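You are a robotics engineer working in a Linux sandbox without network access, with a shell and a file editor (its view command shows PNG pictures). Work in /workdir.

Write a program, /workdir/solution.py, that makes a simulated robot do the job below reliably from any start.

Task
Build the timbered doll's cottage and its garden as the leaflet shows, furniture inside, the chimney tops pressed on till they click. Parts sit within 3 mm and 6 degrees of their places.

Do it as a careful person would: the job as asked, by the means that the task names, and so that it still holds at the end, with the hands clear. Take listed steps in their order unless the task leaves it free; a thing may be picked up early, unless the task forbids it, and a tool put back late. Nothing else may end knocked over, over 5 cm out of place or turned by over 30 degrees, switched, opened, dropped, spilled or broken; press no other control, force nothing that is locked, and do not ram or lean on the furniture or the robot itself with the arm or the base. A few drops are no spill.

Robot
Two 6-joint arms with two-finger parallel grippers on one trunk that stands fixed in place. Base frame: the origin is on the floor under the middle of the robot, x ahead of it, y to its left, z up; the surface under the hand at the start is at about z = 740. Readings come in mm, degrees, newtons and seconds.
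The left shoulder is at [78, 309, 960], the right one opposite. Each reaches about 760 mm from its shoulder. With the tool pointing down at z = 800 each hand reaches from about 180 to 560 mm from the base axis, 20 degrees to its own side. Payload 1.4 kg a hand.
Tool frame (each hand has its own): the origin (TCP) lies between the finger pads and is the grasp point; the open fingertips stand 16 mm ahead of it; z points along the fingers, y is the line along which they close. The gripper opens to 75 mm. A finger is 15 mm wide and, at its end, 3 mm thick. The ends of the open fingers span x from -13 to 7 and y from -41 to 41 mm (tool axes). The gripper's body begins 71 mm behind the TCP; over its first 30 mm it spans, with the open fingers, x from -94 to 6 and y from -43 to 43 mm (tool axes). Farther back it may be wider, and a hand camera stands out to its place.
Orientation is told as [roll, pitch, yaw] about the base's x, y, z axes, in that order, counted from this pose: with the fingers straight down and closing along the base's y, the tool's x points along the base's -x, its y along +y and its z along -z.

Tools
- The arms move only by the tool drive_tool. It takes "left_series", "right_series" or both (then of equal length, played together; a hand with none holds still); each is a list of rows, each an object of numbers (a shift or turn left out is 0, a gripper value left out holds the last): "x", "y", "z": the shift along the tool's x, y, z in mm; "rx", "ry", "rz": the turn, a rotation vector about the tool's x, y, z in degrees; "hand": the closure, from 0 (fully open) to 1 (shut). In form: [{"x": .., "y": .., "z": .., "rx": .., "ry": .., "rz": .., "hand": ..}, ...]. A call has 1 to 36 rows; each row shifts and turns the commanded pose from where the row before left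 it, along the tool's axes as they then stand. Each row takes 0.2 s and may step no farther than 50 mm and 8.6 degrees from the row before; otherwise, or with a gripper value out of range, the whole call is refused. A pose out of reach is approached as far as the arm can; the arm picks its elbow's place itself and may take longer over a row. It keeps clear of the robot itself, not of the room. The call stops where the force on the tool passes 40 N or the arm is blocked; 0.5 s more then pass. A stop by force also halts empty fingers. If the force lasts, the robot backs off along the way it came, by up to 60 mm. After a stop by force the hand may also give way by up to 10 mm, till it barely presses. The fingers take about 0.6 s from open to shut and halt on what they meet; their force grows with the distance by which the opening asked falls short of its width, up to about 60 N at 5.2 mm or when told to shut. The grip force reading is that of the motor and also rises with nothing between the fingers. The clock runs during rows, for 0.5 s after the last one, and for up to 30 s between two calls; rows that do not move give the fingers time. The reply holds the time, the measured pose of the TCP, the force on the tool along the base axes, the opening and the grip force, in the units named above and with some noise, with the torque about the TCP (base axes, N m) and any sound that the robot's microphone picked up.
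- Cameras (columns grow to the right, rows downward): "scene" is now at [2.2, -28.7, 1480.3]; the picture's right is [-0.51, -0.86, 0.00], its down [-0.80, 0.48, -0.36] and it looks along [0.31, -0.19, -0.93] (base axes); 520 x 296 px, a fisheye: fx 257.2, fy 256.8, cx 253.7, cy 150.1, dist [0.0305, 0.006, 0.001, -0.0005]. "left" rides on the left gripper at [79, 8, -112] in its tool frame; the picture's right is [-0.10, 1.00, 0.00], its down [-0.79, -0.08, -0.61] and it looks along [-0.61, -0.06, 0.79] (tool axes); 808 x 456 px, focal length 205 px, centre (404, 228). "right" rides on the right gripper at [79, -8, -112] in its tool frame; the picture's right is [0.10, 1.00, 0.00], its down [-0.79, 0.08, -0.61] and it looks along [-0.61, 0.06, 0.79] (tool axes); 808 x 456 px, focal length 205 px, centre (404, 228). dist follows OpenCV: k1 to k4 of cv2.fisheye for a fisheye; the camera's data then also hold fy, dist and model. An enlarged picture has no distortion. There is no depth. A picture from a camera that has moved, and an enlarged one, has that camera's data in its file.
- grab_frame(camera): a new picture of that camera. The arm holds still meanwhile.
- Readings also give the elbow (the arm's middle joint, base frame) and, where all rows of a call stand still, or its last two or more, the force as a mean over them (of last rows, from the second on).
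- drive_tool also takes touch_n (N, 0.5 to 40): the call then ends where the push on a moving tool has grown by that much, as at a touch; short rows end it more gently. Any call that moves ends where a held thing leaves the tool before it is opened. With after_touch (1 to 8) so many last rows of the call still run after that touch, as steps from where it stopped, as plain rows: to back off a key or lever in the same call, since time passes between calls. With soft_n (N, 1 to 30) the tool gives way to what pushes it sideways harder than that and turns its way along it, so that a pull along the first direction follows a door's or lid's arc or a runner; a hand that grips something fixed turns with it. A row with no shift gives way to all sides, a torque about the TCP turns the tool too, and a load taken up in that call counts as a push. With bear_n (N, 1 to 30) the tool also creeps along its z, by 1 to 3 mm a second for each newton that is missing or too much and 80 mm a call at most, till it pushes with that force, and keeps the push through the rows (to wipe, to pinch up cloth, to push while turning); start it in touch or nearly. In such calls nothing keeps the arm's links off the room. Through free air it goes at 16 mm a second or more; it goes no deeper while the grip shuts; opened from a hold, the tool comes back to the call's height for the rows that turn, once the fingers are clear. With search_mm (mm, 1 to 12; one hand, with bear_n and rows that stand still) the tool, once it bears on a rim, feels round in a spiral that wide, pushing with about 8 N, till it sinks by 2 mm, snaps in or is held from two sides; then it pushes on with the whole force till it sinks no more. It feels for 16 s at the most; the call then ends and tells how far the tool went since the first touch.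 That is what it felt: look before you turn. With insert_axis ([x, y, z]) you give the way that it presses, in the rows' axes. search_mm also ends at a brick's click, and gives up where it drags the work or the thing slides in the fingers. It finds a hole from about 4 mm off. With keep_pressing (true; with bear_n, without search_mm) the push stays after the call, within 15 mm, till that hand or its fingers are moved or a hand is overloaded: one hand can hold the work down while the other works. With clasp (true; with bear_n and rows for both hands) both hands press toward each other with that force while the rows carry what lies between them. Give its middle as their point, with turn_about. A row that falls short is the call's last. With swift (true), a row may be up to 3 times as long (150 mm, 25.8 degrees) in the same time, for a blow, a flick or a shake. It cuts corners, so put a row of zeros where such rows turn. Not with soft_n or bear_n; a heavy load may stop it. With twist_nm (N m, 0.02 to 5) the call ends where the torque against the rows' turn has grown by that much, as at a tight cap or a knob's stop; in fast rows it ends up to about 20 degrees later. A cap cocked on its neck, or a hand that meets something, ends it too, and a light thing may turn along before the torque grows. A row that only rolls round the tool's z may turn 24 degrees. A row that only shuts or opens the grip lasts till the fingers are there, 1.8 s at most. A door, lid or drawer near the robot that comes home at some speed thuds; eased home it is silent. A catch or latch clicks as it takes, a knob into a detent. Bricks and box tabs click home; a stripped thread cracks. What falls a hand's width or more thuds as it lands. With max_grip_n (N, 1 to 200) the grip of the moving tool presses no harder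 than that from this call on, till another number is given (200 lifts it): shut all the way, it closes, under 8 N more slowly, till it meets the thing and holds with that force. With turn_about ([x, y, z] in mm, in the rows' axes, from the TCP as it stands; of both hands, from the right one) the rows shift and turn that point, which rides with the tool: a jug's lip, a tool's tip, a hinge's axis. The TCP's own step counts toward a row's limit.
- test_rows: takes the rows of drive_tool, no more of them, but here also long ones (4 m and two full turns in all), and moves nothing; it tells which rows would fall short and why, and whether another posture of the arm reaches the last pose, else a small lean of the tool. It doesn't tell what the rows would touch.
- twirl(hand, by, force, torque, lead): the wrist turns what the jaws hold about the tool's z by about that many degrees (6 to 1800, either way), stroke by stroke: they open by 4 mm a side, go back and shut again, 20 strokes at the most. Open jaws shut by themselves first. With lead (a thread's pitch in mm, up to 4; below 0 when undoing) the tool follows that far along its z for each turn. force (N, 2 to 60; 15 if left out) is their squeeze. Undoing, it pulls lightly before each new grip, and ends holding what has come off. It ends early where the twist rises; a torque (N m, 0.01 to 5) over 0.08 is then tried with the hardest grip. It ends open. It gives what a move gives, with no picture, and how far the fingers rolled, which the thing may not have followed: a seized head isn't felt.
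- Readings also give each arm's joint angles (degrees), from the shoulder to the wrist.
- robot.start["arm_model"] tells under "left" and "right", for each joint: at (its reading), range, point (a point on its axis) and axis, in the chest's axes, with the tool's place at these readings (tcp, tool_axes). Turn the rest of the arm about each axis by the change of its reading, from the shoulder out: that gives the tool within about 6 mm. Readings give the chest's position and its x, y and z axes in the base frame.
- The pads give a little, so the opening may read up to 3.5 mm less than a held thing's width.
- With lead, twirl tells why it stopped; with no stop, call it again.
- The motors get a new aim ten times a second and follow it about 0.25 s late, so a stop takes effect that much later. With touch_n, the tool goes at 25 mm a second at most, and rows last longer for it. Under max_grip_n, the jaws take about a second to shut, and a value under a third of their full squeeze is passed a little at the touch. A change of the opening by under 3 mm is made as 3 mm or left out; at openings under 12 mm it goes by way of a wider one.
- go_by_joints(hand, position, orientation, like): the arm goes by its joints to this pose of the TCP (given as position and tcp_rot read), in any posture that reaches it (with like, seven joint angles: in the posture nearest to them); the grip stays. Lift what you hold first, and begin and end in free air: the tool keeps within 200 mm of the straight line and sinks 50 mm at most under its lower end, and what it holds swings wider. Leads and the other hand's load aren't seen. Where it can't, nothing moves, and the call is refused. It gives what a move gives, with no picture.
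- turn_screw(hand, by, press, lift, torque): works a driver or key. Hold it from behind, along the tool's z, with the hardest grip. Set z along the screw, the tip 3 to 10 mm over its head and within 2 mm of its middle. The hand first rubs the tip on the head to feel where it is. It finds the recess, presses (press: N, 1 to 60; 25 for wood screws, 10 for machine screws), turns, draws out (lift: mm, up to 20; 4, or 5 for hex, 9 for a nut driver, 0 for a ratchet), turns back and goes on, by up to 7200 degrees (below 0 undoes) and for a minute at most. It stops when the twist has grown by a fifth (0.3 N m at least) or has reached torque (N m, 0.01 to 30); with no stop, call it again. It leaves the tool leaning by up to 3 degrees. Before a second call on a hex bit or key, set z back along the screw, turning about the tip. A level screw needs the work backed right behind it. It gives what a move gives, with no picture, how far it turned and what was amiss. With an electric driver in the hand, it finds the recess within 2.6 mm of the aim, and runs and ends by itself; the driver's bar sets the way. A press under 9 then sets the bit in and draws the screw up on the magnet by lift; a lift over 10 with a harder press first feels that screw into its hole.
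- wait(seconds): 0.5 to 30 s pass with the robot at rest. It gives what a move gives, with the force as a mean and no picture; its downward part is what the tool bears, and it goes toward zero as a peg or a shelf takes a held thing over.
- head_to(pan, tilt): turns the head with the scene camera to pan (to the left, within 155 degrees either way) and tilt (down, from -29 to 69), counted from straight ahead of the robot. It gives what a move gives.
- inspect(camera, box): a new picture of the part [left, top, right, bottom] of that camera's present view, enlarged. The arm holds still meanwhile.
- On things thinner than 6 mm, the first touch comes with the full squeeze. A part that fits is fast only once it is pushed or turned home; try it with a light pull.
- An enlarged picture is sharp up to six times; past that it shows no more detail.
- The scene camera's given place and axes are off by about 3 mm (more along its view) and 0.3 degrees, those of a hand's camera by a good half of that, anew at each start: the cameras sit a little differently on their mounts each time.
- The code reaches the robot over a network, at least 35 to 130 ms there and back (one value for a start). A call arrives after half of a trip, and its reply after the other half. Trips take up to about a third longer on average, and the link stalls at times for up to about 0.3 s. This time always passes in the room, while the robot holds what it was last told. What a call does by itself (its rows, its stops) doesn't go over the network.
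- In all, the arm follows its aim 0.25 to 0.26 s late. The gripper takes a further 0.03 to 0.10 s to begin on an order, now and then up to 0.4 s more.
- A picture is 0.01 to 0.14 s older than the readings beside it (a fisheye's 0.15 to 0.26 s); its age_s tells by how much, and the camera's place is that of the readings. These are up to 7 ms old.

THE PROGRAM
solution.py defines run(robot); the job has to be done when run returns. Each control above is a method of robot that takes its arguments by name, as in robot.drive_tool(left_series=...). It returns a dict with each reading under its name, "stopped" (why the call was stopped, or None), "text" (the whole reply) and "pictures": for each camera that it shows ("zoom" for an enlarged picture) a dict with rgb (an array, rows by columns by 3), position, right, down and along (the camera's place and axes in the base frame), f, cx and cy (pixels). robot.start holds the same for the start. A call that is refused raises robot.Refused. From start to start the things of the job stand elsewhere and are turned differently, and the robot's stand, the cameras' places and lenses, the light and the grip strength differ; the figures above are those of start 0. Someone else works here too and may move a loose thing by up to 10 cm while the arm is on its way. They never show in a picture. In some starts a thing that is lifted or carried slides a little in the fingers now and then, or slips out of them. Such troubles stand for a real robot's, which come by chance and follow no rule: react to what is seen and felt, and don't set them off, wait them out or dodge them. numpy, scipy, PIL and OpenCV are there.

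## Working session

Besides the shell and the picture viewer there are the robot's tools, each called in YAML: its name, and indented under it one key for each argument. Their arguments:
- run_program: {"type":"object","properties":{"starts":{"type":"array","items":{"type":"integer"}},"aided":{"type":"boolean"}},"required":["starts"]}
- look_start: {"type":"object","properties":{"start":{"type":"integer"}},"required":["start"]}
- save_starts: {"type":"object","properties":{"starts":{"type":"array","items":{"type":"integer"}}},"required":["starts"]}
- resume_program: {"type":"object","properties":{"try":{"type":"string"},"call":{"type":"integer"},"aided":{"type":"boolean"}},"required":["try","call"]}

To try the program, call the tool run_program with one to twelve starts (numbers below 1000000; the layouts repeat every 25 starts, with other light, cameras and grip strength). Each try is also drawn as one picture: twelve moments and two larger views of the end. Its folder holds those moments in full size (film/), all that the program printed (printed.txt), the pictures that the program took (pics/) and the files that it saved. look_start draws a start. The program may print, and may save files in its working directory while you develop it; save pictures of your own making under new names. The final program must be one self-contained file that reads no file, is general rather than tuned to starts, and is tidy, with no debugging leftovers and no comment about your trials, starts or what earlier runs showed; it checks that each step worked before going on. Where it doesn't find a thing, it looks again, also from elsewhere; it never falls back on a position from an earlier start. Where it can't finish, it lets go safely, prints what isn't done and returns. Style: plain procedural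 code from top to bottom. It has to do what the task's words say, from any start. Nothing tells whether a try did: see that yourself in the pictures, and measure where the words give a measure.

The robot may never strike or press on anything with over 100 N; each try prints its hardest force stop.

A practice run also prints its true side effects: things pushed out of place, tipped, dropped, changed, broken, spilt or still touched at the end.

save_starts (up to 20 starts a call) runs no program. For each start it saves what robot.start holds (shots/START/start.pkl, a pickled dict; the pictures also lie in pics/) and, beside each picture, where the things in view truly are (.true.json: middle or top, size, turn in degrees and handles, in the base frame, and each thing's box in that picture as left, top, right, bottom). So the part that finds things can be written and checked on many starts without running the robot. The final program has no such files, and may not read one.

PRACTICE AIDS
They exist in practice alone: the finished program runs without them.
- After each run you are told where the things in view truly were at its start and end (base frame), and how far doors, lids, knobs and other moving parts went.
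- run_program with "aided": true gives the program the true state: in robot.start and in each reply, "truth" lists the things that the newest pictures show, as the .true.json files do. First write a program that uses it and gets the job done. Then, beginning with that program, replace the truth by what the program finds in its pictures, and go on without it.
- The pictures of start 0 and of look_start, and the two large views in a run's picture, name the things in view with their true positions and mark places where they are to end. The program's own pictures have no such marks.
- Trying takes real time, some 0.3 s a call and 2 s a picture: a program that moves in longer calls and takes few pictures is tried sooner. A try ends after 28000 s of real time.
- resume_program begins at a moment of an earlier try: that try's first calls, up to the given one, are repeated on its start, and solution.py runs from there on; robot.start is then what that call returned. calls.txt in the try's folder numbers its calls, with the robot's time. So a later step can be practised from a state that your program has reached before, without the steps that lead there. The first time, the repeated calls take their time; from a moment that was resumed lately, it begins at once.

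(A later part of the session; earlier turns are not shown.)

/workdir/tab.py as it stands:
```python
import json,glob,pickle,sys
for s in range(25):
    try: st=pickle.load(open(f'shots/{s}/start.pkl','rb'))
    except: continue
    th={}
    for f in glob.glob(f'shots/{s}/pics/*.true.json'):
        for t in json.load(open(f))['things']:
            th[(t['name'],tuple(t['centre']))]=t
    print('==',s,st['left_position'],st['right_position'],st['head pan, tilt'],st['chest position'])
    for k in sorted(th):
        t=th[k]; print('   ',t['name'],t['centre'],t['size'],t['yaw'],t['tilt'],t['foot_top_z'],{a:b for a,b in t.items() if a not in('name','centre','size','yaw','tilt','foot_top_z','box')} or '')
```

run_program:
  starts: [1]
  aided: true

```text
start 1: the program ran to its end; ended at 4 s after 12 calls; force stops 0; side effects: none; picture: runs/003_start1/film.png
truly, at the start (base frame, mm): long wall panel middle [578.0, 302.0, 778.0], turned -90.0 degrees; red door panel middle [526.0, 390.0, 778.0], turned -90.0 degrees; side wall panel middle [474.0, 270.0, 778.0], turned -90.0 degrees; window panel middle [474.0, 390.0, 778.0], turned -90.0 degrees; side wall panel middle [526.0, 270.0, 778.0], turned -90.0 degrees; window panel middle [422.0, 252.0, 778.0], turned -90.0 degrees; brick fireplace middle [540.0, 441.0, 772.0], turned 38.0 degrees; stair flight middle [419.0, 437.0, 773.0], turned 165.0 degrees; loft floor middle [342.0, 305.0, 763.0], turned -90.0 degrees; gable panel middle [418.0, -145.0, 774.0], turned -90.0 degrees; gable panel middle [470.0, -145.0, 774.0], turned -90.0 degrees; attic cot middle [292.0, -301.0, 757.0], turned 88.0 degrees; slate roof middle [538.0, -316.0, 783.0], turned -147.0 degrees; chimney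 stack middle [371.0, -84.0, 764.0], turned -34.0 degrees; picket fence middle [388.0, 125.0, 763.0], turned -90.0 degrees; picket fence middle [388.0, 15.0, 763.0], turned -90.0 degrees
truly, at the end (base frame, mm): long wall panel middle [578.0, 302.0, 778.0], turned -90.0 degrees; red door panel middle [526.0, 390.0, 778.0], turned -90.0 degrees; side wall panel middle [474.0, 270.0, 778.0], turned -90.0 degrees; window panel middle [474.0, 390.0, 778.0], turned -90.0 degrees; side wall panel middle [526.0, 270.0, 778.0], turned -90.0 degrees; window panel middle [422.0, 252.0, 778.0], turned -90.0 degrees; brick fireplace middle [540.0, 441.0, 772.0], turned 38.0 degrees; stair flight middle [419.0, 437.0, 773.0], turned 165.0 degrees; loft floor middle [342.0, 305.0, 763.0], turned -90.0 degrees; gable panel middle [418.0, -145.0, 774.0], turned -90.0 degrees; gable panel middle [470.0, -145.0, 774.0], turned -90.0 degrees; attic cot middle [292.0, -301.0, 757.0], turned 88.0 degrees; slate roof middle [538.0, -316.0, 783.0], turned -147.0 degrees; chimney stack middle [371.0, -84.0, 764.0], turned -34.0 degrees; picket fence middle [388.0, 125.0, 763.0], turned -90.0 degrees; picket fence middle [388.0, 15.0, 763.0], turned -90.0 degrees
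), 'f': 863.9, 'cx': 235.2, 'cy': 535.8, 'age_s': 0.198, 'rgb': (520, 520, 3)}
6.83 times; it has an f, cx and cy of its own {'position': array([  23.3,    3.4, 1492.4]), 'right': array([ 0.0485, -0.9988,  0.    ]), 'down': array([-0.8435, -0.041 , -0.5355]), 'along': array([ 0.5349,  0.026 , -0.8445]), 'f': 1757.7, 'cx': 436.7, 'cy': 953.3, 'age_s': 0.208, 'rgb': (520, 520, 3)}
6.76 times; it has an f, cx and cy of its own {'position': array([  23.3,    3.4, 1492.4]), 'right': array([ 0.0485, -0.9988,  0.    ]), 'down': array([-0.8435, -0.041 , -0.5355]), 'along': array([ 0.5349,  0.026 , -0.8445]), 'f': 1737.6, 'cx': -9.5, 'cy': 949.1, 'age_s': 0.185, 'rgb': (520, 520, 3)}
7.10 times; it has an f, cx and cy of its own {'position': array([  23.3,    3.4, 1492.4]), 'right': array([ 0.0485, -0.9988,  0.    ]), 'down': array([-0.8435, -0.041 , -0.5355]), 'along': array([ 0.5349,  0.026 , -0.8445]), 'f': 1826.9, 'cx': 437.0, 'cy': 665.8, 'age_s': 0.195, 'rgb': (520, 520, 3)}
7.02 times; it has an f, cx and cy of its own {'position': array([  23.3,    3.4, 1492.4]), 'right': array([ 0.0485, -0.9988,  0.    ]), 'down': array([-0.8435, -0.041 , -0.5355]), 'along': array([ 0.5349,  0.026 , -0.8445]), 'f': 1805.3, 'cx': -9.0, 'cy': 663.7, 'age_s': 0.205, 'rgb': (520, 520, 3)}
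5.67 times; it has an f, cx and cy of its own {'position': array([  23.3,    3.4, 1492.4]), 'right': array([ 0.0485, -0.9988,  0.    ]), 'down': array([-0.8435, -0.041 , -0.5355]), 'along': array([ 0.5349,  0.026 , -0.8445]), 'f': 1459.5, 'cx': 340.5, 'cy': 304.2, 'age_s': 0.215, 'rgb': (520, 520, 3)}
5.13 times; it has an f, cx and cy of its own {'position': array([  23.3,    3.4, 1492.4]), 'right': array([ 0.0485, -0.9988,  0.    ]), 'down': array([-0.8435, -0.041 , -0.5355]), 'along': array([ 0.5349,  0.026 , -0.8445]), 'f': 1320.4, 'cx': 693.6, 'cy': 189.3, 'age_s': 0.191, 'rgb': (520, 520, 3)}
5.61 times; it has an f, cx and cy of its own {'position': array([  23.3,    3.4, 1492.4]), 'right': array([ 0.0485, -0.9988,  0.    ]), 'down': array([-0.8435, -0.041 , -0.5355]), 'along': array([ 0.5349,  0.026 , -0.8445]), 'f': 1441.8, 'cx': 311.1, 'cy': 57.8, 'age_s': 0.201, 'rgb': (520, 520, 3)}
4.23 times; it has an f, cx and cy of its own {'position': array([  23.3,    3.4, 1492.4]), 'right': array([ 0.0485, -0.9988,  0.    ]), 'down': array([-0.8435, -0.041 , -0.5355]), 'along': array([ 0.5349,  0.026 , -0.8445]), 'f': 1087.6, 'cx': -69.1, 'cy': 200.7, 'age_s': 0.211, 'rgb': (520, 520, 3)}
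```

```bash
cd /workdir; ls -R runs/003_start1; cat runs/003_start1/calls.txt; head -c 3000 runs/003_start1/printed.txt
```

```text
runs/003_start1:
calls.txt
film
film.png
pics
printed.txt
solution.py

runs/003_start1/film:
00_0s.png
01_0s.png
02_0s.png
03_1s.png
04_1s.png
05_1s.png
06_1s.png
07_1s.png
08_1s.png
09_4s.png
10_4s.png
11_4s.png

runs/003_start1/pics:
000_left.json
000_left.png
000_right.json
000_right.png
000_scene.json
000_scene.png
002_scene.json
002_scene.png
004_zoom.json
004_zoom.png
005_zoom.json
005_zoom.png
006_zoom.json
006_zoom.png
007_zoom.json
007_zoom.png
008_zoom.json
008_zoom.png
009_zoom.json
009_zoom.png
010_zoom.json
010_zoom.png
011_zoom.json
011_zoom.png
012_zoom.json
012_zoom.png
1 1.2 s head_to
2 1.3 s grab_frame
3 2.6 s head_to
4 2.7 s inspect
5 2.8 s inspect
6 2.9 s inspect
7 3.0 s inspect
8 3.1 s inspect
9 3.2 s inspect
10 3.4 s inspect
11 3.5 s inspect
12 3.6 s inspect
dict_keys(['stopped', 'text', 'clock', 'left_position', 'left_tcp_rot', 'left_force', 'left_moment', 'left_gripper_width', 'left_grasp_force', 'left_joint angles', 'left_elbow', 'right_position', 'right_tcp_rot', 'right_force', 'right_moment', 'right_gripper_width', 'right_grasp_force', 'right_joint angles', 'right_elbow', 'chest position', 'chest axes', 'head pan, tilt', 'truth', 'pictures', 'arm_model'])
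[{'name': 'long wall panel', 'centre': [578.0, 302.0, 778.0], 'size': [134.0, 4.0, 58.0], 'yaw': -90.0, 'tilt': 0, 'foot_top_z': [749.0, 806.0]}, {'name': 'red door panel', 'centre': [526.0, 390.0, 778.0], 'size': [34.0, 4.0, 58.0], 'yaw': -90.0, 'tilt': 0, 'foot_top_z': [749.0, 806.0]}, {'name': 'side wall panel', 'centre': [474.0, 270.0, 778.0], 'size': [74.0, 4.0, 58.0], 'yaw': -90.0, 'tilt': 0, 'foot_top_z': [749.0, 806.0]}, {'name': 'window panel', 'centre': [474.0, 390.0, 778.0], 'size': [44.0, 4.0, 58.0], 'yaw': -90.0, 'tilt': 0, 'foot_top_z': [749.0, 806.0]}, {'name': 'side wall panel', 'centre': [526.0, 270.0, 778.0], 'size': [74.0, 4.0, 58.0], 'yaw': -90.0, 'tilt': 0, 'foot_top_z': [749.0, 806.0]}, {'name': 'window panel', 'centre': [422.0, 252.0, 778.0], 'size': [44.0, 4.0, 58.0], 'yaw': -90.0, 'tilt': 0, 'foot_top_z': [749.0, 806.0]}, {'name': 'brick fireplace', 'centre': [540.0, 441.0, 772.0], 'size': [16.0, 36.0, 46.0], 'yaw': 38.0, 'tilt': 0, 'foot_top_z': [749.0, 795.0]}, {'name': 'stair flight', 'centre': [419.0, 437.0, 773.0], 'size': [42.0, 18.0, 49.0], 'yaw': 165.0, 'tilt': 0, 'foot_top_z': [749.0, 798.0]}, {'name': 'loft floor', 'centre': [342.0, 305.0, 763.0], 'size': [156.0, 96.0, 29.0], 'yaw': -90.0, 'tilt': 0, 'foot_top_z': [749.0, 778.0]}, {'name': 'gable panel', 'centre': [418.0, -145.0, 774.0], 'size': [82.0, 4.0, 48.0], 'yaw': -90.0, 'tilt': 0, 'foot_top_z': [749.0, 798.0]}, {'name': 'gable panel', 'centre': [470.0, -145.0, 774.0], 'size': [82.0, 4.0, 48.0], 'yaw': -90.0, 'tilt': 0, 'foot_top_z': [749.0, 798.0]}, {'name': 'attic cot', 'centre': [292.0, -301.0, 757.0], 'size': [36.0, 20.0, 17.0], 'yaw': 88.0, 'tilt': 0, 'foot_top_z': [749.0, 766.0]}, {'name': 'slate roof', 'centre': [538.0, -316.0, 783.0], 'size': [164.0, 114.0, 78.0], 'yaw':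 -147.0, 'tilt': 5, 'foot_top_z': [740.0, 827.0]}, {'name': 'chimney stack', 'centre': [371.0, -84.0, 764.0], 'size': [34.0, 22.0, 31.0], 'yaw': -34.0, 'tilt': 0, 'foot_top_z': [749.0, 780.0]}, {'name': 'picket fence', 'centre': [388.0, 125.0, 763.0], 'size': [62.0, 4.0, 29.0], 'yaw': -90.0, 'tilt': 0, 'foot_top_z': [749.0, 778.0]}, {'name': 'picket fence', 'centre': [388.0, 15.0, 763.0], 'size': [62.0, 4.0, 29.0], 'yaw': -90.0, 'tilt': 0, 'foot_top_z': [749.0, 778.0]}]
clock: 1.2
left_position: [329.1, 223.3, 970.8]
left_tcp_rot: [0.3, -1.0, 0.0]
left_force: [-1.0, 0.2, 0.7]
left_moment: [0.02, 0.02, 0.01]
left_gripper_width: 75.0
left_grasp_force: 0.1
left_joint angles: [14.0, 10.2, 0.0, 95.4, 73.5, 90.5, 14.1]
left_elbow: [125.0, 284.1, 1220.2]
right_position: [261.2, -84.0, 1
```

View /workdir/runs/003_start1/film.png

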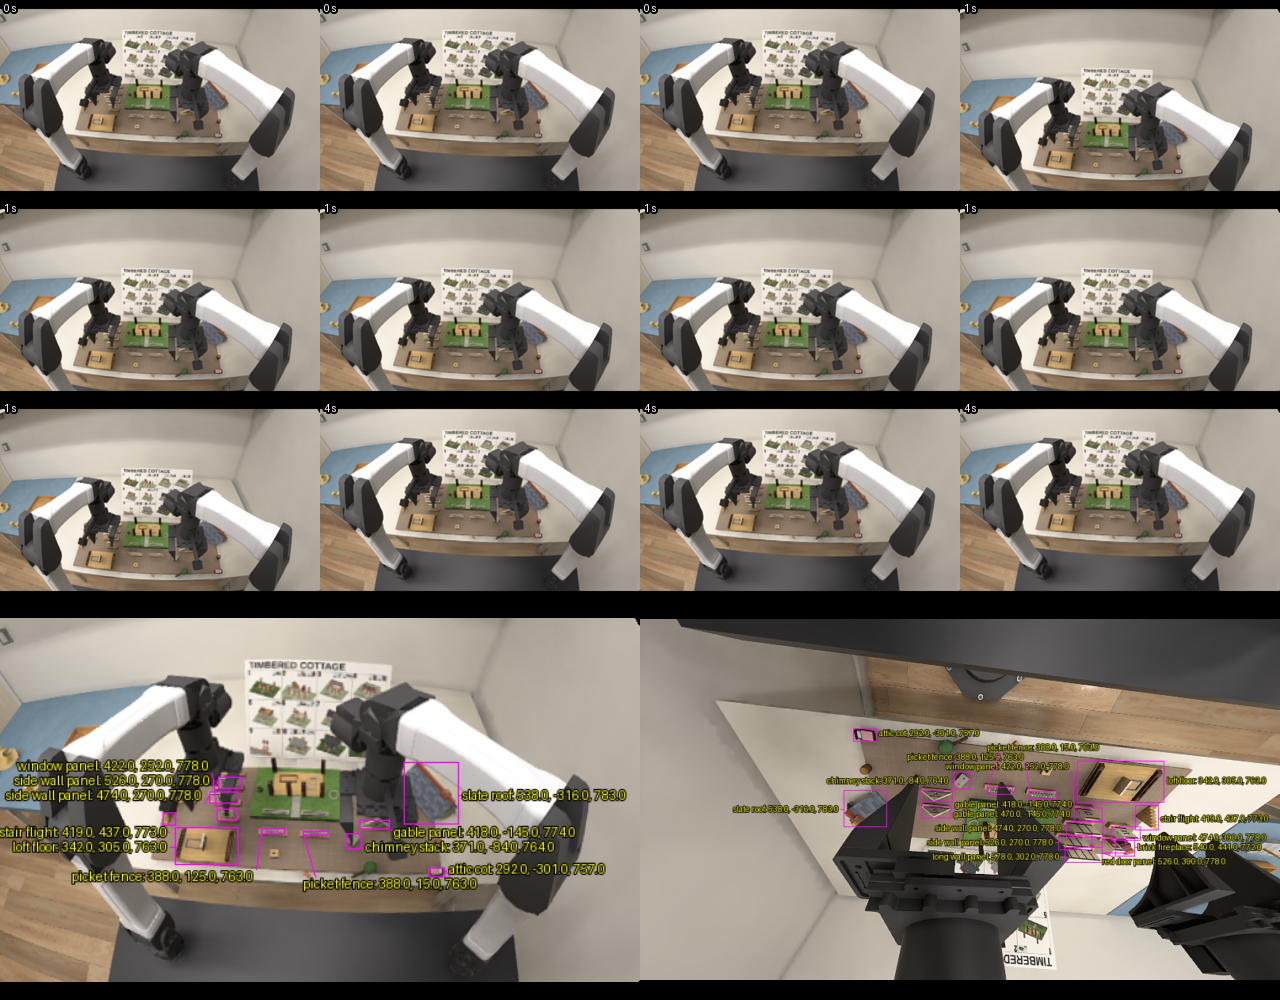

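```bash
cd /workdir; cat > solution.py <<'E'
import numpy as np
def run(robot):
    s=robot.start
    r=robot.go_by_joints(hand='left',position=[150,620,1050],orientation=[0,0,60])
    print(r['text'])
    r=robot.go_by_joints(hand='right',position=[150,-620,1050],orientation=[0,0,-60])
    print(r['text'])
    r=robot.head_to(pan=2.7,tilt=57.6)
    r=robot.grab_frame(camera='scene')
    for box in ([190,25,330,125],[195,35,265,80],[255,35,325,80],[195,70,265,120],[255,70,325,120],[195,115,285,170],[130,120,220,205],[200,155,290,215],[270,110,380,215]):
        r=robot.inspect(camera='scene',box=box)
E
```

```text
(no output)
```

run_program:
  starts: [1]

```text
start 1: the program crashed; ended at 0 s after 1 calls; force stops 0; side effects: none; picture: runs/004_start1/film.png
truly, at the start (base frame, mm): long wall panel middle [578.0, 302.0, 778.0], turned -90.0 degrees; red door panel middle [526.0, 390.0, 778.0], turned -90.0 degrees; side wall panel middle [474.0, 270.0, 778.0], turned -90.0 degrees; window panel middle [474.0, 390.0, 778.0], turned -90.0 degrees; side wall panel middle [526.0, 270.0, 778.0], turned -90.0 degrees; window panel middle [422.0, 252.0, 778.0], turned -90.0 degrees; brick fireplace middle [540.0, 441.0, 772.0], turned 38.0 degrees; stair flight middle [419.0, 437.0, 773.0], turned 165.0 degrees; loft floor middle [342.0, 305.0, 763.0], turned -90.0 degrees; gable panel middle [418.0, -145.0, 774.0], turned -90.0 degrees; gable panel middle [470.0, -145.0, 774.0], turned -90.0 degrees; attic cot middle [292.0, -301.0, 757.0], turned 88.0 degrees; slate roof middle [538.0, -316.0, 783.0], turned -147.0 degrees; chimney stack middle [371.0, -84.0, 764.0], turned -34.0 degrees; picket fence middle [388.0, 125.0, 763.0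], turned -90.0 degrees; picket fence middle [388.0, 15.0, 763.0], turned -90.0 degrees
truly, at the end (base frame, mm): long wall panel middle [578.0, 302.0, 778.0], turned -90.0 degrees; red door panel middle [526.0, 390.0, 778.0], turned -90.0 degrees; side wall panel middle [474.0, 270.0, 778.0], turned -90.0 degrees; window panel middle [474.0, 390.0, 778.0], turned -90.0 degrees; side wall panel middle [526.0, 270.0, 778.0], turned -90.0 degrees; window panel middle [422.0, 252.0, 778.0], turned -90.0 degrees; brick fireplace middle [540.0, 441.0, 772.0], turned 38.0 degrees; stair flight middle [419.0, 437.0, 773.0], turned 165.0 degrees; loft floor middle [342.0, 305.0, 763.0], turned -90.0 degrees; gable panel middle [418.0, -145.0, 774.0], turned -90.0 degrees; gable panel middle [470.0, -145.0, 774.0], turned -90.0 degrees; attic cot middle [292.0, -301.0, 757.0], turned 88.0 degrees; slate roof middle [538.0, -316.0, 783.0], turned -147.0 degrees; chimney stack middle [371.0, -84.0, 764.0], turned -34.0 degrees; picket fence middle [388.0, 125.0, 763.0], turned -90.0 degrees; picket fence middle [388.0, 15.0, 763.0], turned -90.0 degrees
Traceback (most recent call last):
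  File "solution.py", line 4, in run
    r=robot.go_by_joints(hand='left',position=[150,620,1050],orientation=[0,0,60])
Refused: it found no way there; nothing moved
```

```bash
cd /workdir; mkdir -p dev; cat > dev/kin.py <<'E'
import numpy as np, pickle
from scipy.spatial.transform import Rotation as Rot
R0=np.diag([-1.,1.,-1.])
def rpy2R(rpy): return Rot.from_euler('xyz',rpy,degrees=True).as_matrix()@R0
def R2rpy(R): return Rot.from_matrix(R@R0).as_euler('xyz',degrees=True)
def rotv(v):
    a=np.linalg.norm(v)
    if a<1e-12: return np.eye(3)
    k=v/a;K=np.array([[0,-k[2],k[1]],[k[2],0,-k[0]],[-k[1],k[0],0]])
    return np.eye(3)+np.sin(a)*K+(1-np.cos(a))*K@K
class Arm:
    def __init__(s,m,chest=(0,0,960)):
        idx=[0,1,3,4,5,6]
        s.at=np.array(m['at'])[idx]; s.rng=np.array(m['range'])[idx]
        s.pt=np.array(m['point'])[idx]+chest; s.ax=np.array(m['axis'])[idx]; s.ax/=np.linalg.norm(s.ax,axis=1)[:,None]
        s.tcp=np.array(m['tcp'])+chest; s.R=np.array(m['tool_axes']).T
    def fk(s,q):
        R=np.eye(3);t=np.zeros(3);P=[];A=[]
        for i in range(6):
            P.append(R@s.pt[i]+t);A.append(R@s.ax[i])
            Ri=rotv(s.ax[i]*np.radians(q[i]-s.at[i]))
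            t=R@(s.pt[i]-Ri@s.pt[i])+t;R=R@Ri
        return R@s.tcp+t,R@s.R,np.array(P),np.array(A)
    def ik(s,p,R,q=None):
        q=np.array(s.at if q is None else q,float)
        for it in range(60):
            pp,RR,P,A=s.fk(q)
            e=np.r_[p-pp,200*Rot.from_matrix(R@RR.T).as_rotvec()]
            if np.linalg.norm(e)<.05: break
            J=np.vstack([np.cross(A,pp-P).T,200*A.T])
            d=np.degrees(np.linalg.solve(J.T@J+100*np.eye(6),J.T@e))
            q=np.clip(q+d/max(1,np.abs(d).max()/20),s.rng[:,0],s.rng[:,1])
        return q,np.linalg.norm(e)
if __name__=='__main__':
    st=pickle.load(open('shots/0/start.pkl','rb'))
    for h in('left','right'):
        a=Arm(st['arm_model'][h])
        p,R,P,A=a.fk([0,0,90,90,90,0]); print(h,p,R2rpy(R));print(P.round(1));print(A.round(3))
        for s in range(1,6):
            s2=pickle.load(open(f'shots/{s}/start.pkl','rb'))
            q=np.array(s2['arm_model'][h]['at'])[[0,1,3,4,5,6]]
            p,R,_,_=a.fk(q);print(p-s2[h+'_position'],R2rpy(R)-s2[h+'_tcp_rot'])
E
python3 dev/kin.py; python3 tab.py | grep -E "==|long wall|loft|roof"
```

```text
left [ 281.03634639  299.9375517  1043.67696362] [-0.00176321  0.00237935 -0.00251969]
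[[  60.   300.   919.1]
 [  80.   300.   960. ]
 [  80.   300.  1224. ]
 [ 325.   300.  1284. ]
 [ 364.5  300.  1210. ]
 [ 325.1  300.  1174.7]]
[[ 0.  0. -1.]
 [ 0.  1.  0.]
 [ 0.  1.  0.]
 [ 0.  1.  0.]
 [ 1. -0. -0.]
 [ 0.  0.  1.]]
[ 0.02125841 -0.23114344 -0.058027  ] [-0.04654931  0.04199091 -0.01101756]
[ 0.02891691 -0.07029808  0.07003403] [-0.00411395  0.01848237 -0.01360552]
[ 0.17167855 -0.280537   -0.05077256] [-0.04194924 -0.01678295 -0.03293522]
[ 0.12438779 -0.15829614  0.13342365] [-0.00530088 -0.01445999  0.01791606]
[-0.20234933  0.01949837 -0.13598385] [-0.04289993  0.00824279 -0.02019206]
right [ 280.98789631 -299.9685304  1043.72315791] [ 0.00532359 -0.00504796 -0.00214082]
[[  60.  -300.   919.1]
 [  79.9 -300.   960. ]
 [  80.  -299.9 1224. ]
 [ 325.  -300.  1284.1]
 [ 364.5 -300.  1210. ]
 [ 325.  -300.  1174.8]]
[[ 0.  0.  1.]
 [ 0.  1.  0.]
 [ 0.  1.  0.]
 [ 0.  1.  0.]
 [-1.  0. -0.]
 [ 0.  0. -1.]]
[-0.08677329  0.07658575 -0.08211326] [ 0.00909658 -0.03135366  0.03662919]
[ 0.05217759 -0.08620173  0.20548749] [0.03496936 0.00977418 0.01800443]
[ 0.02987015 -0.19693266  0.03987132] [ 0.03698622 -0.01125005 -0.052388  ]
[-0.11713589  0.09678441  0.07833467] [-0.03612781 -0.03506638  0.02721   ]
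[ 0.10097888 -0.12119308  0.0554909 ] [-0.04779302  0.02131143 -0.02217628]
== 0 [278.3, 443.6, 967.6] [345.0, -237.0, 969.6] [-30.8, 68.6] [0.1, -0.1, 960.0]
    loft floor [392.0, 155.0, 763.0] [156.0, 96.0, 29.0] -90.0 0 [749.0, 778.0] 
    long wall panel [628.0, 152.0, 778.0] [134.0, 4.0, 58.0] -90.0 0 [749.0, 806.0] 
    slate roof [600.0, -330.0, 788.0] [164.0, 114.0, 78.0] -90.0 0 [749.0, 827.0] 
== 1 [329.0, 223.1, 970.8] [261.1, -84.0, 1002.3] [2.7, 57.6] [-0.1, 0.1, 960.0]
    loft floor [342.0, 305.0, 763.0] [156.0, 96.0, 29.0] -90.0 0 [749.0, 778.0] 
    long wall panel [578.0, 302.0, 778.0] [134.0, 4.0, 58.0] -90.0 0 [749.0, 806.0] 
    slate roof [538.0, -316.0, 783.0] [164.0, 114.0, 78.0] -147.0 5 [740.0, 827.0] 
== 2 [295.3, 155.5, 969.8] [256.8, -461.6, 1023.9] [4.8, 57.2] [-0.0, 0.1, 959.9]
    loft floor [392.0, 155.0, 763.0] [156.0, 96.0, 29.0] -90.0 0 [749.0, 778.0] 
    long wall panel [628.0, 152.0, 778.0] [134.0, 4.0, 58.0] -90.0 0 [749.0, 806.0] 
    slate roof [439.0, -442.0, 783.0] [164.0, 114.0, 78.0] -10.0 5 [740.0, 827.0] 
== 3 [304.4, 249.3, 993.8] [270.1, -40.1, 969.7] [24.2, 68.8] [-0.0, 0.1, 959.8]
    loft floor [292.0, 305.0, 763.0] [156.0, 96.0, 29.0] -90.0 0 [749.0, 778.0] 
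    long wall panel [528.0, 302.0, 778.0] [134.0, 4.0, 58.0] -90.0 0 [749.0, 806.0] 
    slate roof [495.0, -299.0, 788.0] [164.0, 114.0, 78.0] 53.0 0 [749.0, 827.0] 
== 4 [297.0, 155.1, 969.6] [322.6, -89.6, 969.7] [9.5, 44.2] [-0.0, -0.0, 960.1]
    loft floor [304.0, 330.0, 763.0] [156.0, 96.0, 29.0] 165.0 0 [749.0, 778.0] 
    long wall panel [528.0, 202.0, 778.0] [134.0, 4.0, 58.0] -90.0 0 [749.0, 806.0] 
    slate roof [516.0, -365.0, 788.0] [164.0, 114.0, 78.0] 2.0 0 [749.0, 827.0] 
== 5 [269.0, 55.8, 970.0] [309.9, -244.2, 1006.0] [-8.3, 68.8] [0.2, -0.1, 960.2]
    loft floor [233.0, 110.0, 763.0] [156.0, 96.0, 29.0] 76.0 0 [749.0, 778.0] 
    long wall panel [478.0, 152.0, 778.0] [134.0, 4.0, 58.0] -90.0 0 [749.0, 806.0] 
    slate roof [450.0, -330.0, 788.0] [164.0, 114.0, 78.0] -90.0 0 [749.0, 827.0] 
== 6 [328.1, 220.5, 968.5] [265.9, -63.7, 969.5] [-19.7, 46.0] [0.0, -0.2, 960.0]
    loft floor [292.0, 255.0, 763.0] [156.0, 96.0, 29.0] -90.0 0 [749.0, 778.0] 
    long wall panel [528.0, 252.0, 778.0] [134.0, 4.0, 58.0] -90.0 0 [749.0, 806.0] 
    slate roof [538.0, -296.0, 788.0] [164.0, 114.0, 78.0] 0.0 0 [749.0, 827.0] 
== 7 [274.4, 444.0, 967.2] [248.5, -478.6, 968.5] [-2.4, 59.2] [-0.1, 0.1, 959.9]
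    loft floor [392.0, 155.0, 763.0] [156.0, 96.0, 29.0] -90.0 0 [749.0, 778.0] 
    long wall panel [628.0, 152.0, 778.0] [134.0, 4.0, 58.0] -90.0 0 [749.0, 806.0] 
    slate roof [621.0, -393.0, 783.0] [164.0, 114.0, 78.0] -87.0 5 [740.0, 827.0] 
== 8 [257.1, 87.4, 1005.5] [295.5, -154.7, 969.6] [-21.1, 61.2] [0.2, -0.1, 959.9]
    loft floor [242.0, 155.0, 763.0] [156.0, 96.0, 29.0] -90.0 0 [749.0, 778.0] 
    long wall panel [478.0, 152.0, 778.0] [134.0, 4.0, 58.0] -90.0 0 [749.0, 806.0] 
    slate roof [428.0, -428.0, 783.0] [164.0, 114.0, 78.0] 179.0 5 [740.0, 827.0] 
== 9 [316.7, 103.4, 970.7] [298.4, -149.1, 969.7] [7.5, 66.6] [-0.2, -0.0, 959.9]
    loft floor [342.0, 205.0, 763.0] [156.0, 96.0, 29.0] -90.0 0 [749.0, 778.0] 
    long wall panel [578.0, 202.0, 778.0] [134.0, 4.0, 58.0] -90.0 0 [749.0, 806.0] 
    slate roof [587.0, -357.0, 783.0] [164.0, 114.0, 78.0] -100.0 5 [740.0, 827.0] 
== 10 [298.2, 152.8, 969.2] [294.8, -156.0, 969.6] [-12.9, 62.6] [0.0, 0.1, 960.0]
    loft floor [342.0, 155.0, 763.0] [156.0, 96.0, 29.0] -90.0 0 [749.0, 778.0] 
    long wall panel [578.0, 152.0, 778.0] [134.0, 4.0, 58.0] -90.0 0 [749.0, 806.0] 
    slate roof [550.0, -330.0, 788.0] [164.0, 114.0, 78.0] -90.0 0 [749.0, 827.0] 
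== 11 [343.9, 189.8, 969.6] [304.8, -137.0, 998.6] [-25.4, 47.0] [0.0, 0.1, 959.9]
    loft floor [292.0, 155.0, 763.0] [156.0, 96.0, 29.0] -90.0 0 [749.0, 778.0] 
    long wall panel [528.0, 152.0, 778.0] [134.0, 4.0, 58.0] -90.0 0 [749.0, 806.0] 
    slate roof [500.0, -330.0, 788.0] [164.0, 114.0, 78.0] -90.0 0 [749.0, 827.0] 
== 12 [330.1, 217.2, 969.2] [284.6, -428.2, 966.6] [18.9, 51.5] [0.3, 0.0, 960.0]
    loft floor [392.0, 255.0, 763.0] [156.0, 96.0, 29.0] -90.0 0 [749.0, 778.0] 
    long wall panel [628.0, 252.0, 778.0] [134.0, 4.0, 58.0] -90.0 0 [749.0, 806.0] 
    slate roof [598.0, -339.0, 787.0] [164.0, 114.0, 78.0] 163.0 5 [740.0, 835.0] 
== 13 [296.8, 150.9, 969.8] [306.1, -131.5, 969.5] [-21.0, 59.2] [-0.1, 0.0, 960.1]
    loft floor [274.0, 311.0, 763.0] [156.0, 96.0, 29.0] 83.0 0 [749.0, 778.0] 
    long wall panel [528.0, 202.0, 778.0] [134.0, 4.0, 58.0] -90.0 0 [749.0, 806.0] 
    slate roof [466.0, -398.0, 788.0] [164.0, 114.0, 78.0] 101.0 0 [749.0, 827.0] 
== 14 [265.8, 58.6, 970.6] [351.6, -268.1, 970.5] [-32.4, 58.2] [0.1, 0.0, 959.9]
    loft floor [266.0, 251.0, 763.0] [156.0, 96.0, 29.0] -178.0 0 [749.0, 778.0] 
    long wall panel [478.0, 102.0, 778.0] [134.0, 4.0, 58.0] -90.0 0 [749.0, 806.0] 
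    slate roof [434.0, -491.0, 788.0] [164.0, 114.0, 78.0] 89.0 0 [749.0, 827.0] 
== 15 [332.8, 209.7, 969.1] [302.4, -138.8, 1013.9] [-13.0, 62.1] [0.0, -0.2, 960.2]
    loft floor [342.0, 205.0, 763.0] [156.0, 96.0, 29.0] -90.0 0 [749.0, 778.0] 
    long wall panel [578.0, 202.0, 778.0] [134.0, 4.0, 58.0] -90.0 0 [749.0, 806.0] 
    slate roof [613.0, -334.0, 788.0] [164.0, 114.0, 78.0] -11.0 6 [740.0, 836.0] 
== 16 [345.1, 251.4, 969.5] [319.2, -101.9, 970.0] [16.9, 56.0] [0.1, 0.1, 960.0]
    loft floor [342.0, 255.0, 763.0] [156.0, 96.0, 29.0] -90.0 0 [749.0, 778.0] 
    long wall panel [578.0, 252.0, 778.0] [134.0, 4.0, 58.0] -90.0 0 [749.0, 806.0] 
    slate roof [550.0, -230.0, 788.0] [164.0, 114.0, 78.0] -90.0 0 [749.0, 827.0] 
== 17 [281.0, 437.2, 994.9] [347.7, -189.1, 970.0] [17.9, 67.5] [0.1, 0.1, 959.9]
    loft floor [342.0, 155.0, 763.0] [156.0, 96.0, 29.0] -90.0 0 [749.0, 778.0] 
    long wall panel [578.0, 152.0, 778.0] [134.0, 4.0, 58.0] -90.0 0 [749.0, 806.0] 
    slate roof [597.0, -414.0, 783.0] [164.0, 114.0, 78.0] -72.0 5 [740.0, 827.0] 
== 18 [278.6, 438.3, 989.4] [340.5, -198.4, 969.6] [-12.1, 59.8] [-0.1, -0.1, 960.1]
    loft floor [342.0, 105.0, 763.0] [156.0, 96.0, 29.0] -90.0 0 [749.0, 778.0] 
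    long wall panel [578.0, 102.0, 778.0] [134.0, 4.0, 58.0] -90.0 0 [749.0, 806.0] 
    slate roof [584.0, -417.0, 788.0] [164.0, 114.0, 78.0] -5.0 0 [749.0, 827.0] 
== 19 [324.5, 225.8, 969.2] [316.8, -106.3, 970.2] [14.2, 68.8] [0.1, 0.0, 960.0]
    loft floor [321.0, 316.0, 763.0] [156.0, 96.0, 29.0] 89.0 0 [749.0, 778.0] 
    long wall panel [578.0, 202.0, 778.0] [134.0, 4.0, 58.0] -90.0 0 [749.0, 806.0] 
    slate roof [561.0, -381.0, 788.0] [164.0, 114.0, 78.0] -75.0 0 [749.0, 827.0] 
```

```bash
cd /workdir; cat > solution.py <<'E'
import numpy as np
def run(robot):
    s=robot.start
    r=robot.go_by_joints(hand='left',position=[150,620,980],orientation=[0,0,60])
    print(r['text'])
    r=robot.go_by_joints(hand='right',position=[150,-620,980],orientation=[0,0,-60])
    print(r['text'])
    r=robot.head_to(pan=2.7,tilt=57.6)
    r=robot.grab_frame(camera='scene')
    for box in ([190,25,330,125],[195,35,265,80],[255,35,325,80],[195,70,265,120],[255,70,325,120],[195,115,285,170],[130,120,220,205],[200,155,290,215],[270,110,380,215]):
        r=robot.inspect(camera='scene',box=box)
E
```

```text
(no output)
```

run_program:
  starts: [1]

```text
start 1: the program ran to its end; ended at 6 s after 13 calls; force stops 0; side effects: none; picture: runs/005_start1/film.png
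truly, at the start (base frame, mm): long wall panel middle [578.0, 302.0, 778.0], turned -90.0 degrees; red door panel middle [526.0, 390.0, 778.0], turned -90.0 degrees; side wall panel middle [474.0, 270.0, 778.0], turned -90.0 degrees; window panel middle [474.0, 390.0, 778.0], turned -90.0 degrees; side wall panel middle [526.0, 270.0, 778.0], turned -90.0 degrees; window panel middle [422.0, 252.0, 778.0], turned -90.0 degrees; brick fireplace middle [540.0, 441.0, 772.0], turned 38.0 degrees; stair flight middle [419.0, 437.0, 773.0], turned 165.0 degrees; loft floor middle [342.0, 305.0, 763.0], turned -90.0 degrees; gable panel middle [418.0, -145.0, 774.0], turned -90.0 degrees; gable panel middle [470.0, -145.0, 774.0], turned -90.0 degrees; attic cot middle [292.0, -301.0, 757.0], turned 88.0 degrees; slate roof middle [538.0, -316.0, 783.0], turned -147.0 degrees; chimney stack middle [371.0, -84.0, 764.0], turned -34.0 degrees; picket fence middle [388.0, 125.0, 763.0], turned -90.0 degrees; picket fence middle [388.0, 15.0, 763.0], turned -90.0 degrees
truly, at the end (base frame, mm): long wall panel middle [578.0, 302.0, 778.0], turned -90.0 degrees; red door panel middle [526.0, 390.0, 778.0], turned -90.0 degrees; side wall panel middle [474.0, 270.0, 778.0], turned -90.0 degrees; window panel middle [474.0, 390.0, 778.0], turned -90.0 degrees; side wall panel middle [526.0, 270.0, 778.0], turned -90.0 degrees; window panel middle [422.0, 252.0, 778.0], turned -90.0 degrees; brick fireplace middle [540.0, 441.0, 772.0], turned 38.0 degrees; stair flight middle [419.0, 437.0, 773.0], turned 165.0 degrees; loft floor middle [342.0, 305.0, 763.0], turned -90.0 degrees; gable panel middle [418.0, -145.0, 774.0], turned -90.0 degrees; gable panel middle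 [470.0, -145.0, 774.0], turned -90.0 degrees; attic cot middle [292.0, -301.0, 757.0], turned 88.0 degrees; slate roof middle [538.0, -316.0, 783.0], turned -147.0 degrees; chimney stack middle [371.0, -84.0, 764.0], turned -34.0 degrees; picket fence middle [388.0, 125.0, 763.0], turned -90.0 degrees; picket fence middle [388.0, 15.0, 763.0], turned -90.0 degrees
clock: 1.8
left_position: [151.6, 623.1, 984.9]
left_tcp_rot: [0.5, -1.2, 60.0]
left_force: [0.9, 0.3, 0.2]
left_moment: [0.05, 0.05, -0.01]
left_gripper_width: 75.0
left_grasp_force: 0.1
left_joint angles: [-72.4, 22.7, 0.0, 75.9, 80.0, 90.2, -12.4]
left_elbow: [97.0, 416.2, 1203.9]
right_position: [261.2, -84.0, 1002.3]
right_tcp_rot: [0.0, -0.5, 0.2]
right_force: [0.4, 0.3, 0.9]
right_moment: [-0.01, -0.03, 0.02]
right_gripper_width: 75.0
right_grasp_force: 0.0
right_joint angles: [41.6, 11.8, 0.0, 86.4, 81.4, 90.4, 41.4]
right_elbow: [115.2, -251.2, 1218.0]
chest position: [-0.1, 0.1, 960.0]
chest axes: [[1.0, 0.0002, 0.0], [-0.0002, 1.0, 0.0], [0.0, 0.0, 1.0]]
head pan, tilt: [2.7, 57.6]
clock: 3.8
left_position: [151.1, 621.9, 983.3]
left_tcp_rot: [0.5, -0.9, 60.1]
left_force: [0.3, 0.1, -1.0]
left_moment: [-0.01, 0.0, 0.01]
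left_gripper_width: 75.0
left_grasp_force: 0.0
left_joint angles: [-72.4, 22.7, 0.0, 76.3, 80.0, 90.3, -12.4]
left_elbow: [97.0, 416.2, 1203.9]
right_position: [275.3, -532.5, 987.1]
right_tcp_rot: [-2.0, 0.5, -42.0]
right_force: [-1.6, 3.1, -1.7]
right_moment: [0.07, 0.12, 0.03]
right_gripper_width: 75.0
right_grasp_force: 0.0
right_joint angles: [-45.6, 20.1, 0.0, 79.3, 80.9, 92.0, -3.6]
right_elbow: [137.0, -379.0, 1208.0]
the right forearm leant on something, up to 26 N
chest position: [-0.2, 0.1, 960.0]
chest axes: [[1.0, -0.0002, 0.0], [0.0002, 1.0, 0.0], [0.0, 0.0, 1.0]]
head pan, tilt: [2.7, 57.6]
stops so far: 1
stopped (right hand): the arm was blocked (forearm on something outside); the commanded pose is now the measured one
```

View /workdir/runs/005_start1/film.png

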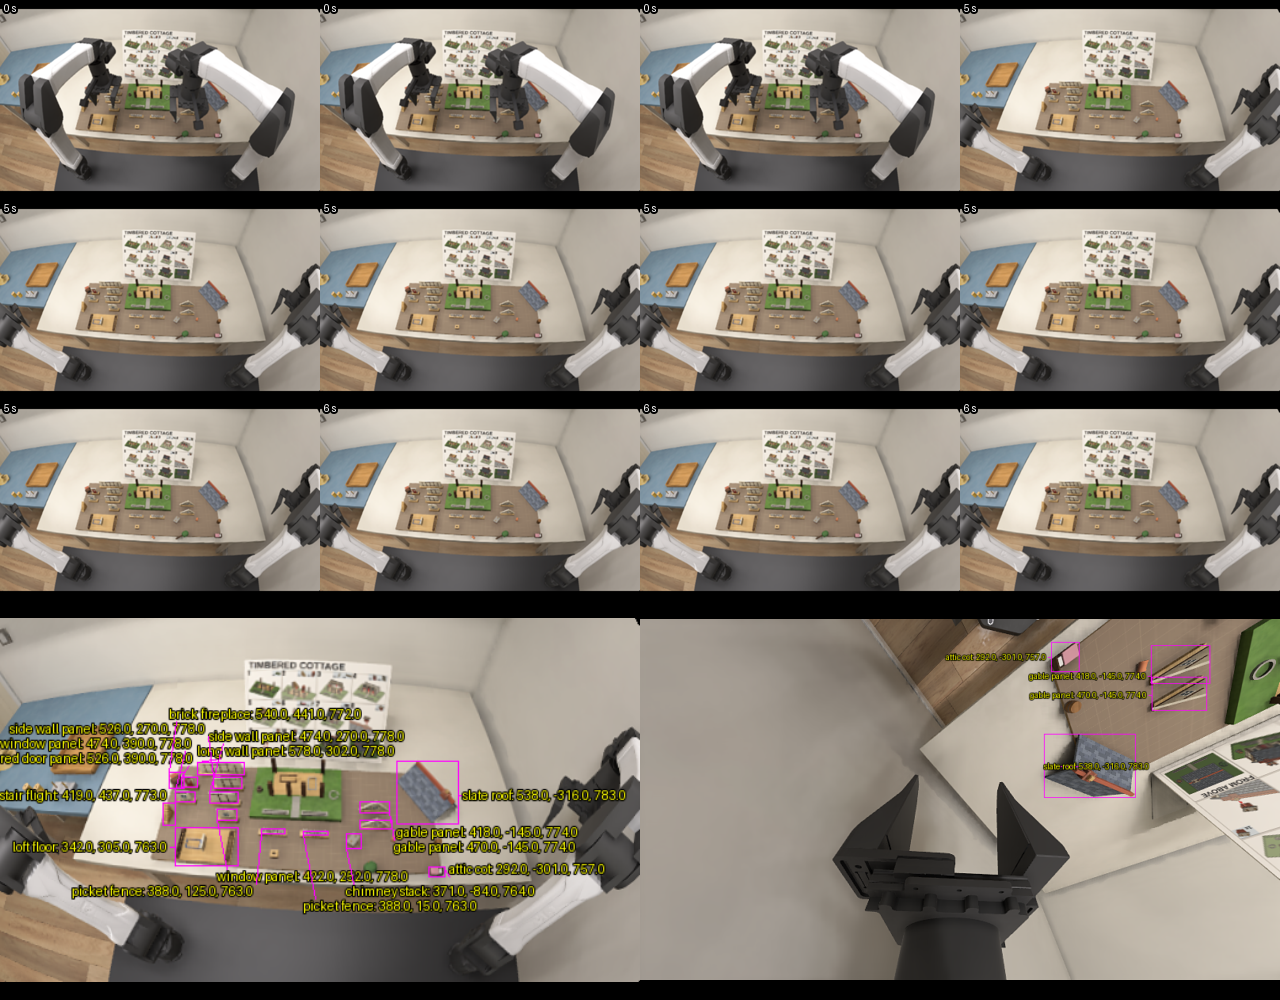

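```bash
cd /workdir; ls runs/005_start1/pics; cat > dev/mont.py <<'E'
import sys,cv2,numpy as np
def mont(ims,cols,out,scale=1):
    ims=[cv2.imread(i) if isinstance(i,str) else i for i in ims]
    if scale!=1: ims=[cv2.resize(i,None,fx=scale,fy=scale,interpolation=cv2.INTER_AREA if scale<1 else cv2.INTER_CUBIC) for i in ims]
    h=max(i.shape[0] for i in ims);w=max(i.shape[1] for i in ims)
    rows=(len(ims)+cols-1)//cols
    M=np.zeros((rows*h,cols*w,3),np.uint8)
    for k,i in enumerate(ims):
        if i.ndim==2: i=np.dstack([i]*3)
        M[k//cols*h:k//cols*h+i.shape[0],k%cols*w:k%cols*w+i.shape[1]]=i
    cv2.imwrite(out,M)
if __name__=='__main__':
    mont(sys.argv[4:],int(sys.argv[2]),sys.argv[1],float(sys.argv[3]))
E
mkdir -p v; python3 dev/mont.py v/a.png 2 1 runs/005_start1/pics/00[6789]_zoom.png; python3 dev/mont.py v/b.png 2 1 runs/005_start1/pics/01?_zoom.png
```

```text
000_left.json
000_left.png
000_right.json
000_right.png
000_scene.json
000_scene.png
004_scene.json
004_scene.png
005_zoom.json
005_zoom.png
006_zoom.json
006_zoom.png
007_zoom.json
007_zoom.png
008_zoom.json
008_zoom.png
009_zoom.json
009_zoom.png
010_zoom.json
010_zoom.png
011_zoom.json
011_zoom.png
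012_zoom.json
012_zoom.png
013_zoom.json
013_zoom.png
```

View /workdir/v/a.png

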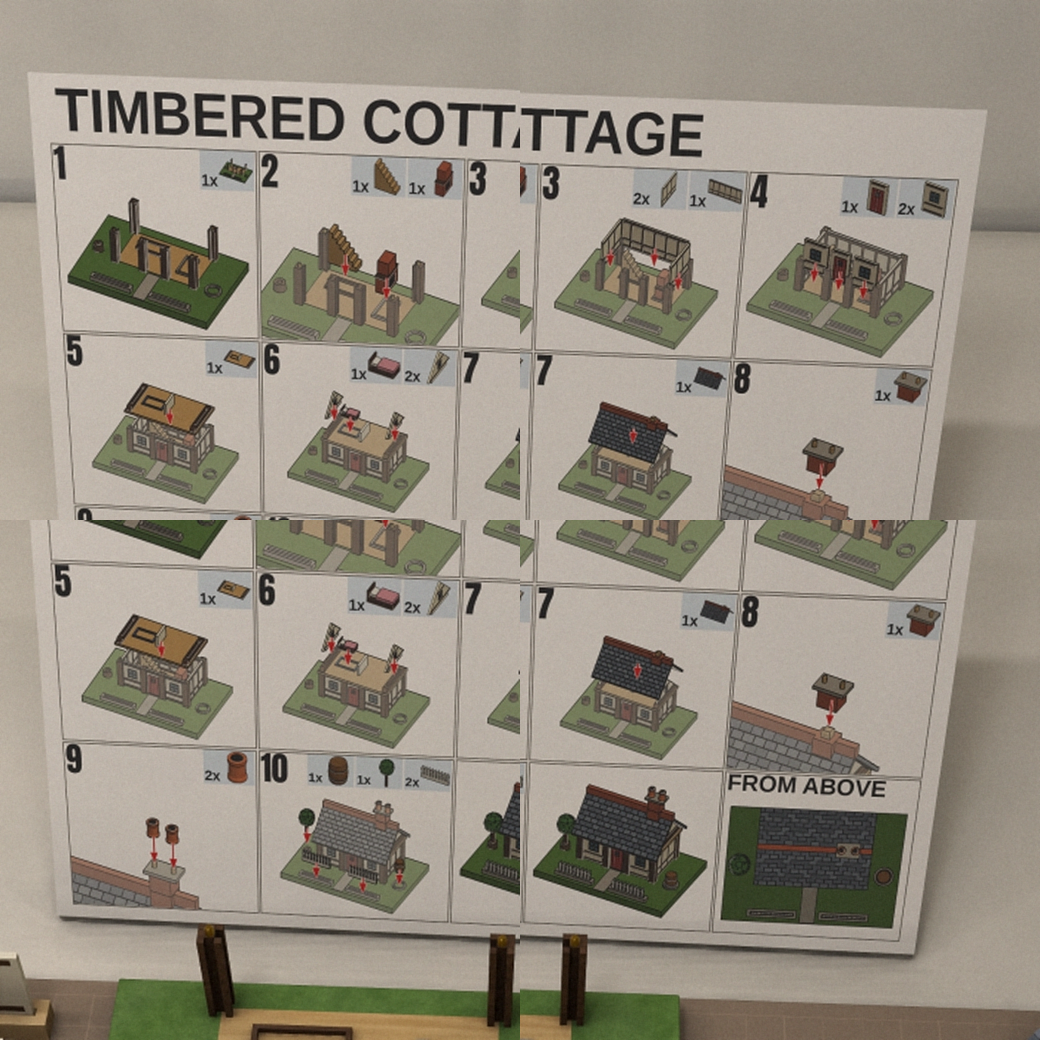

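View /workdir/v/b.png

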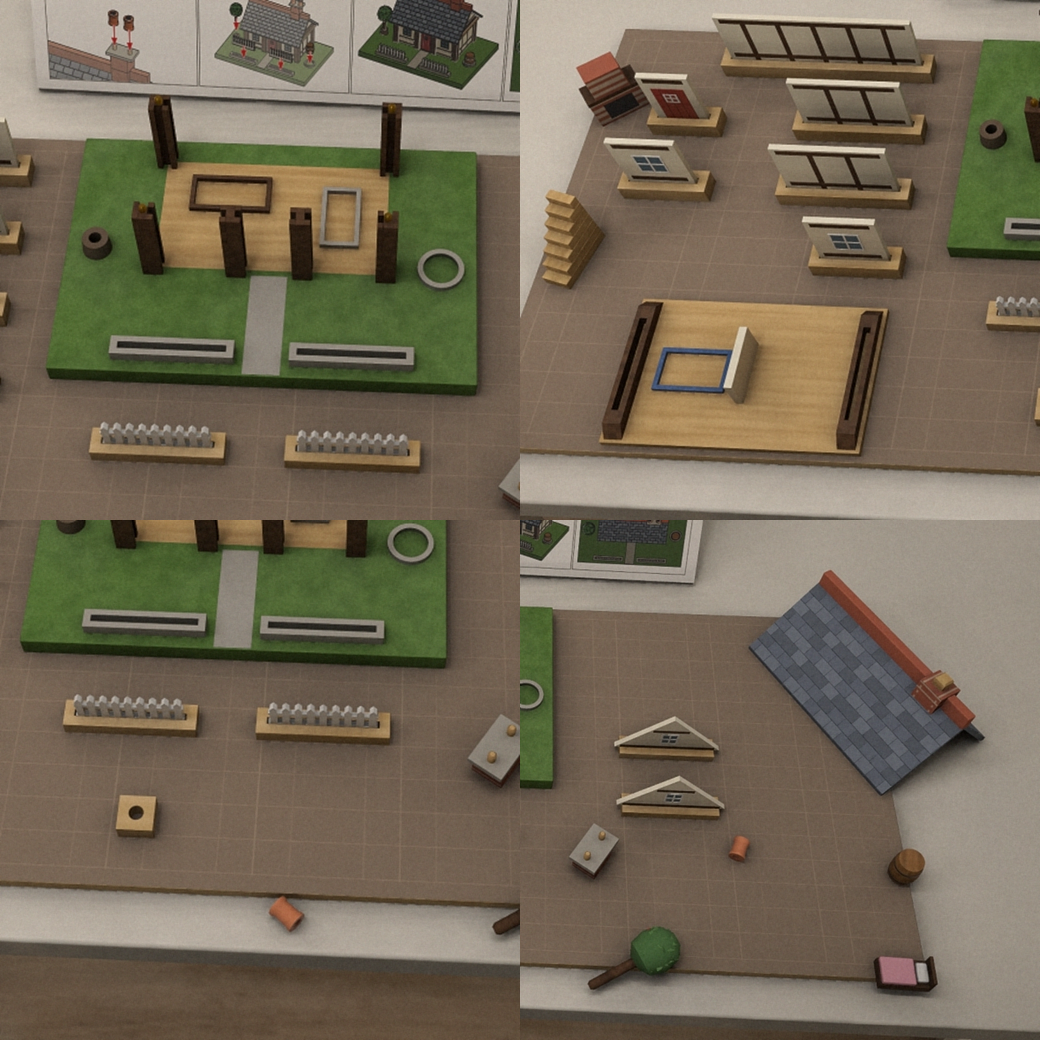

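```bash
cd /workdir; cat > solution.py <<'E'
import numpy as np, cv2, pickle
def proj(c,P):
    d=np.asarray(P,float)-c['position']
    x,y,z=d@c['right'],d@c['down'],d@c['along']
    r=np.hypot(x,y);th=np.arctan2(r,z);k=c['dist']
    td=th*(1+k[0]*th**2+k[1]*th**4+k[2]*th**6+k[3]*th**8)
    return np.array([c['cx']+c['f']*td*x/r,c['cy']+c['fy']*td*y/r])
def run(robot):
    s=robot.start
    lw=[t for t in s['truth'] if t['name']=='long wall panel'][0]['centre']
    dx,dy=lw[0]-628,lw[1]-152
    r=robot.go_by_joints(hand='left',position=[110,520,980],orientation=[0,0,70])
    print(r['stopped'])
    r=robot.go_by_joints(hand='right',position=[130,-400,980],orientation=[0,0,-30])
    print(r['stopped'])
    r=robot.head_to(pan=0,tilt=60)
    c=robot.grab_frame(camera='scene')['pictures']['scene']
    for x,y in ((570,220),(400,220),(570,-80),(400,-80),(570,-380),(400,-380)):
        u,v=proj(c,[x+dx,y+dy,750])
        r=robot.inspect(camera='scene',box=[int(u-55),int(v-40),int(u+55),int(v+40)])
E
```

```text
(no output)
```

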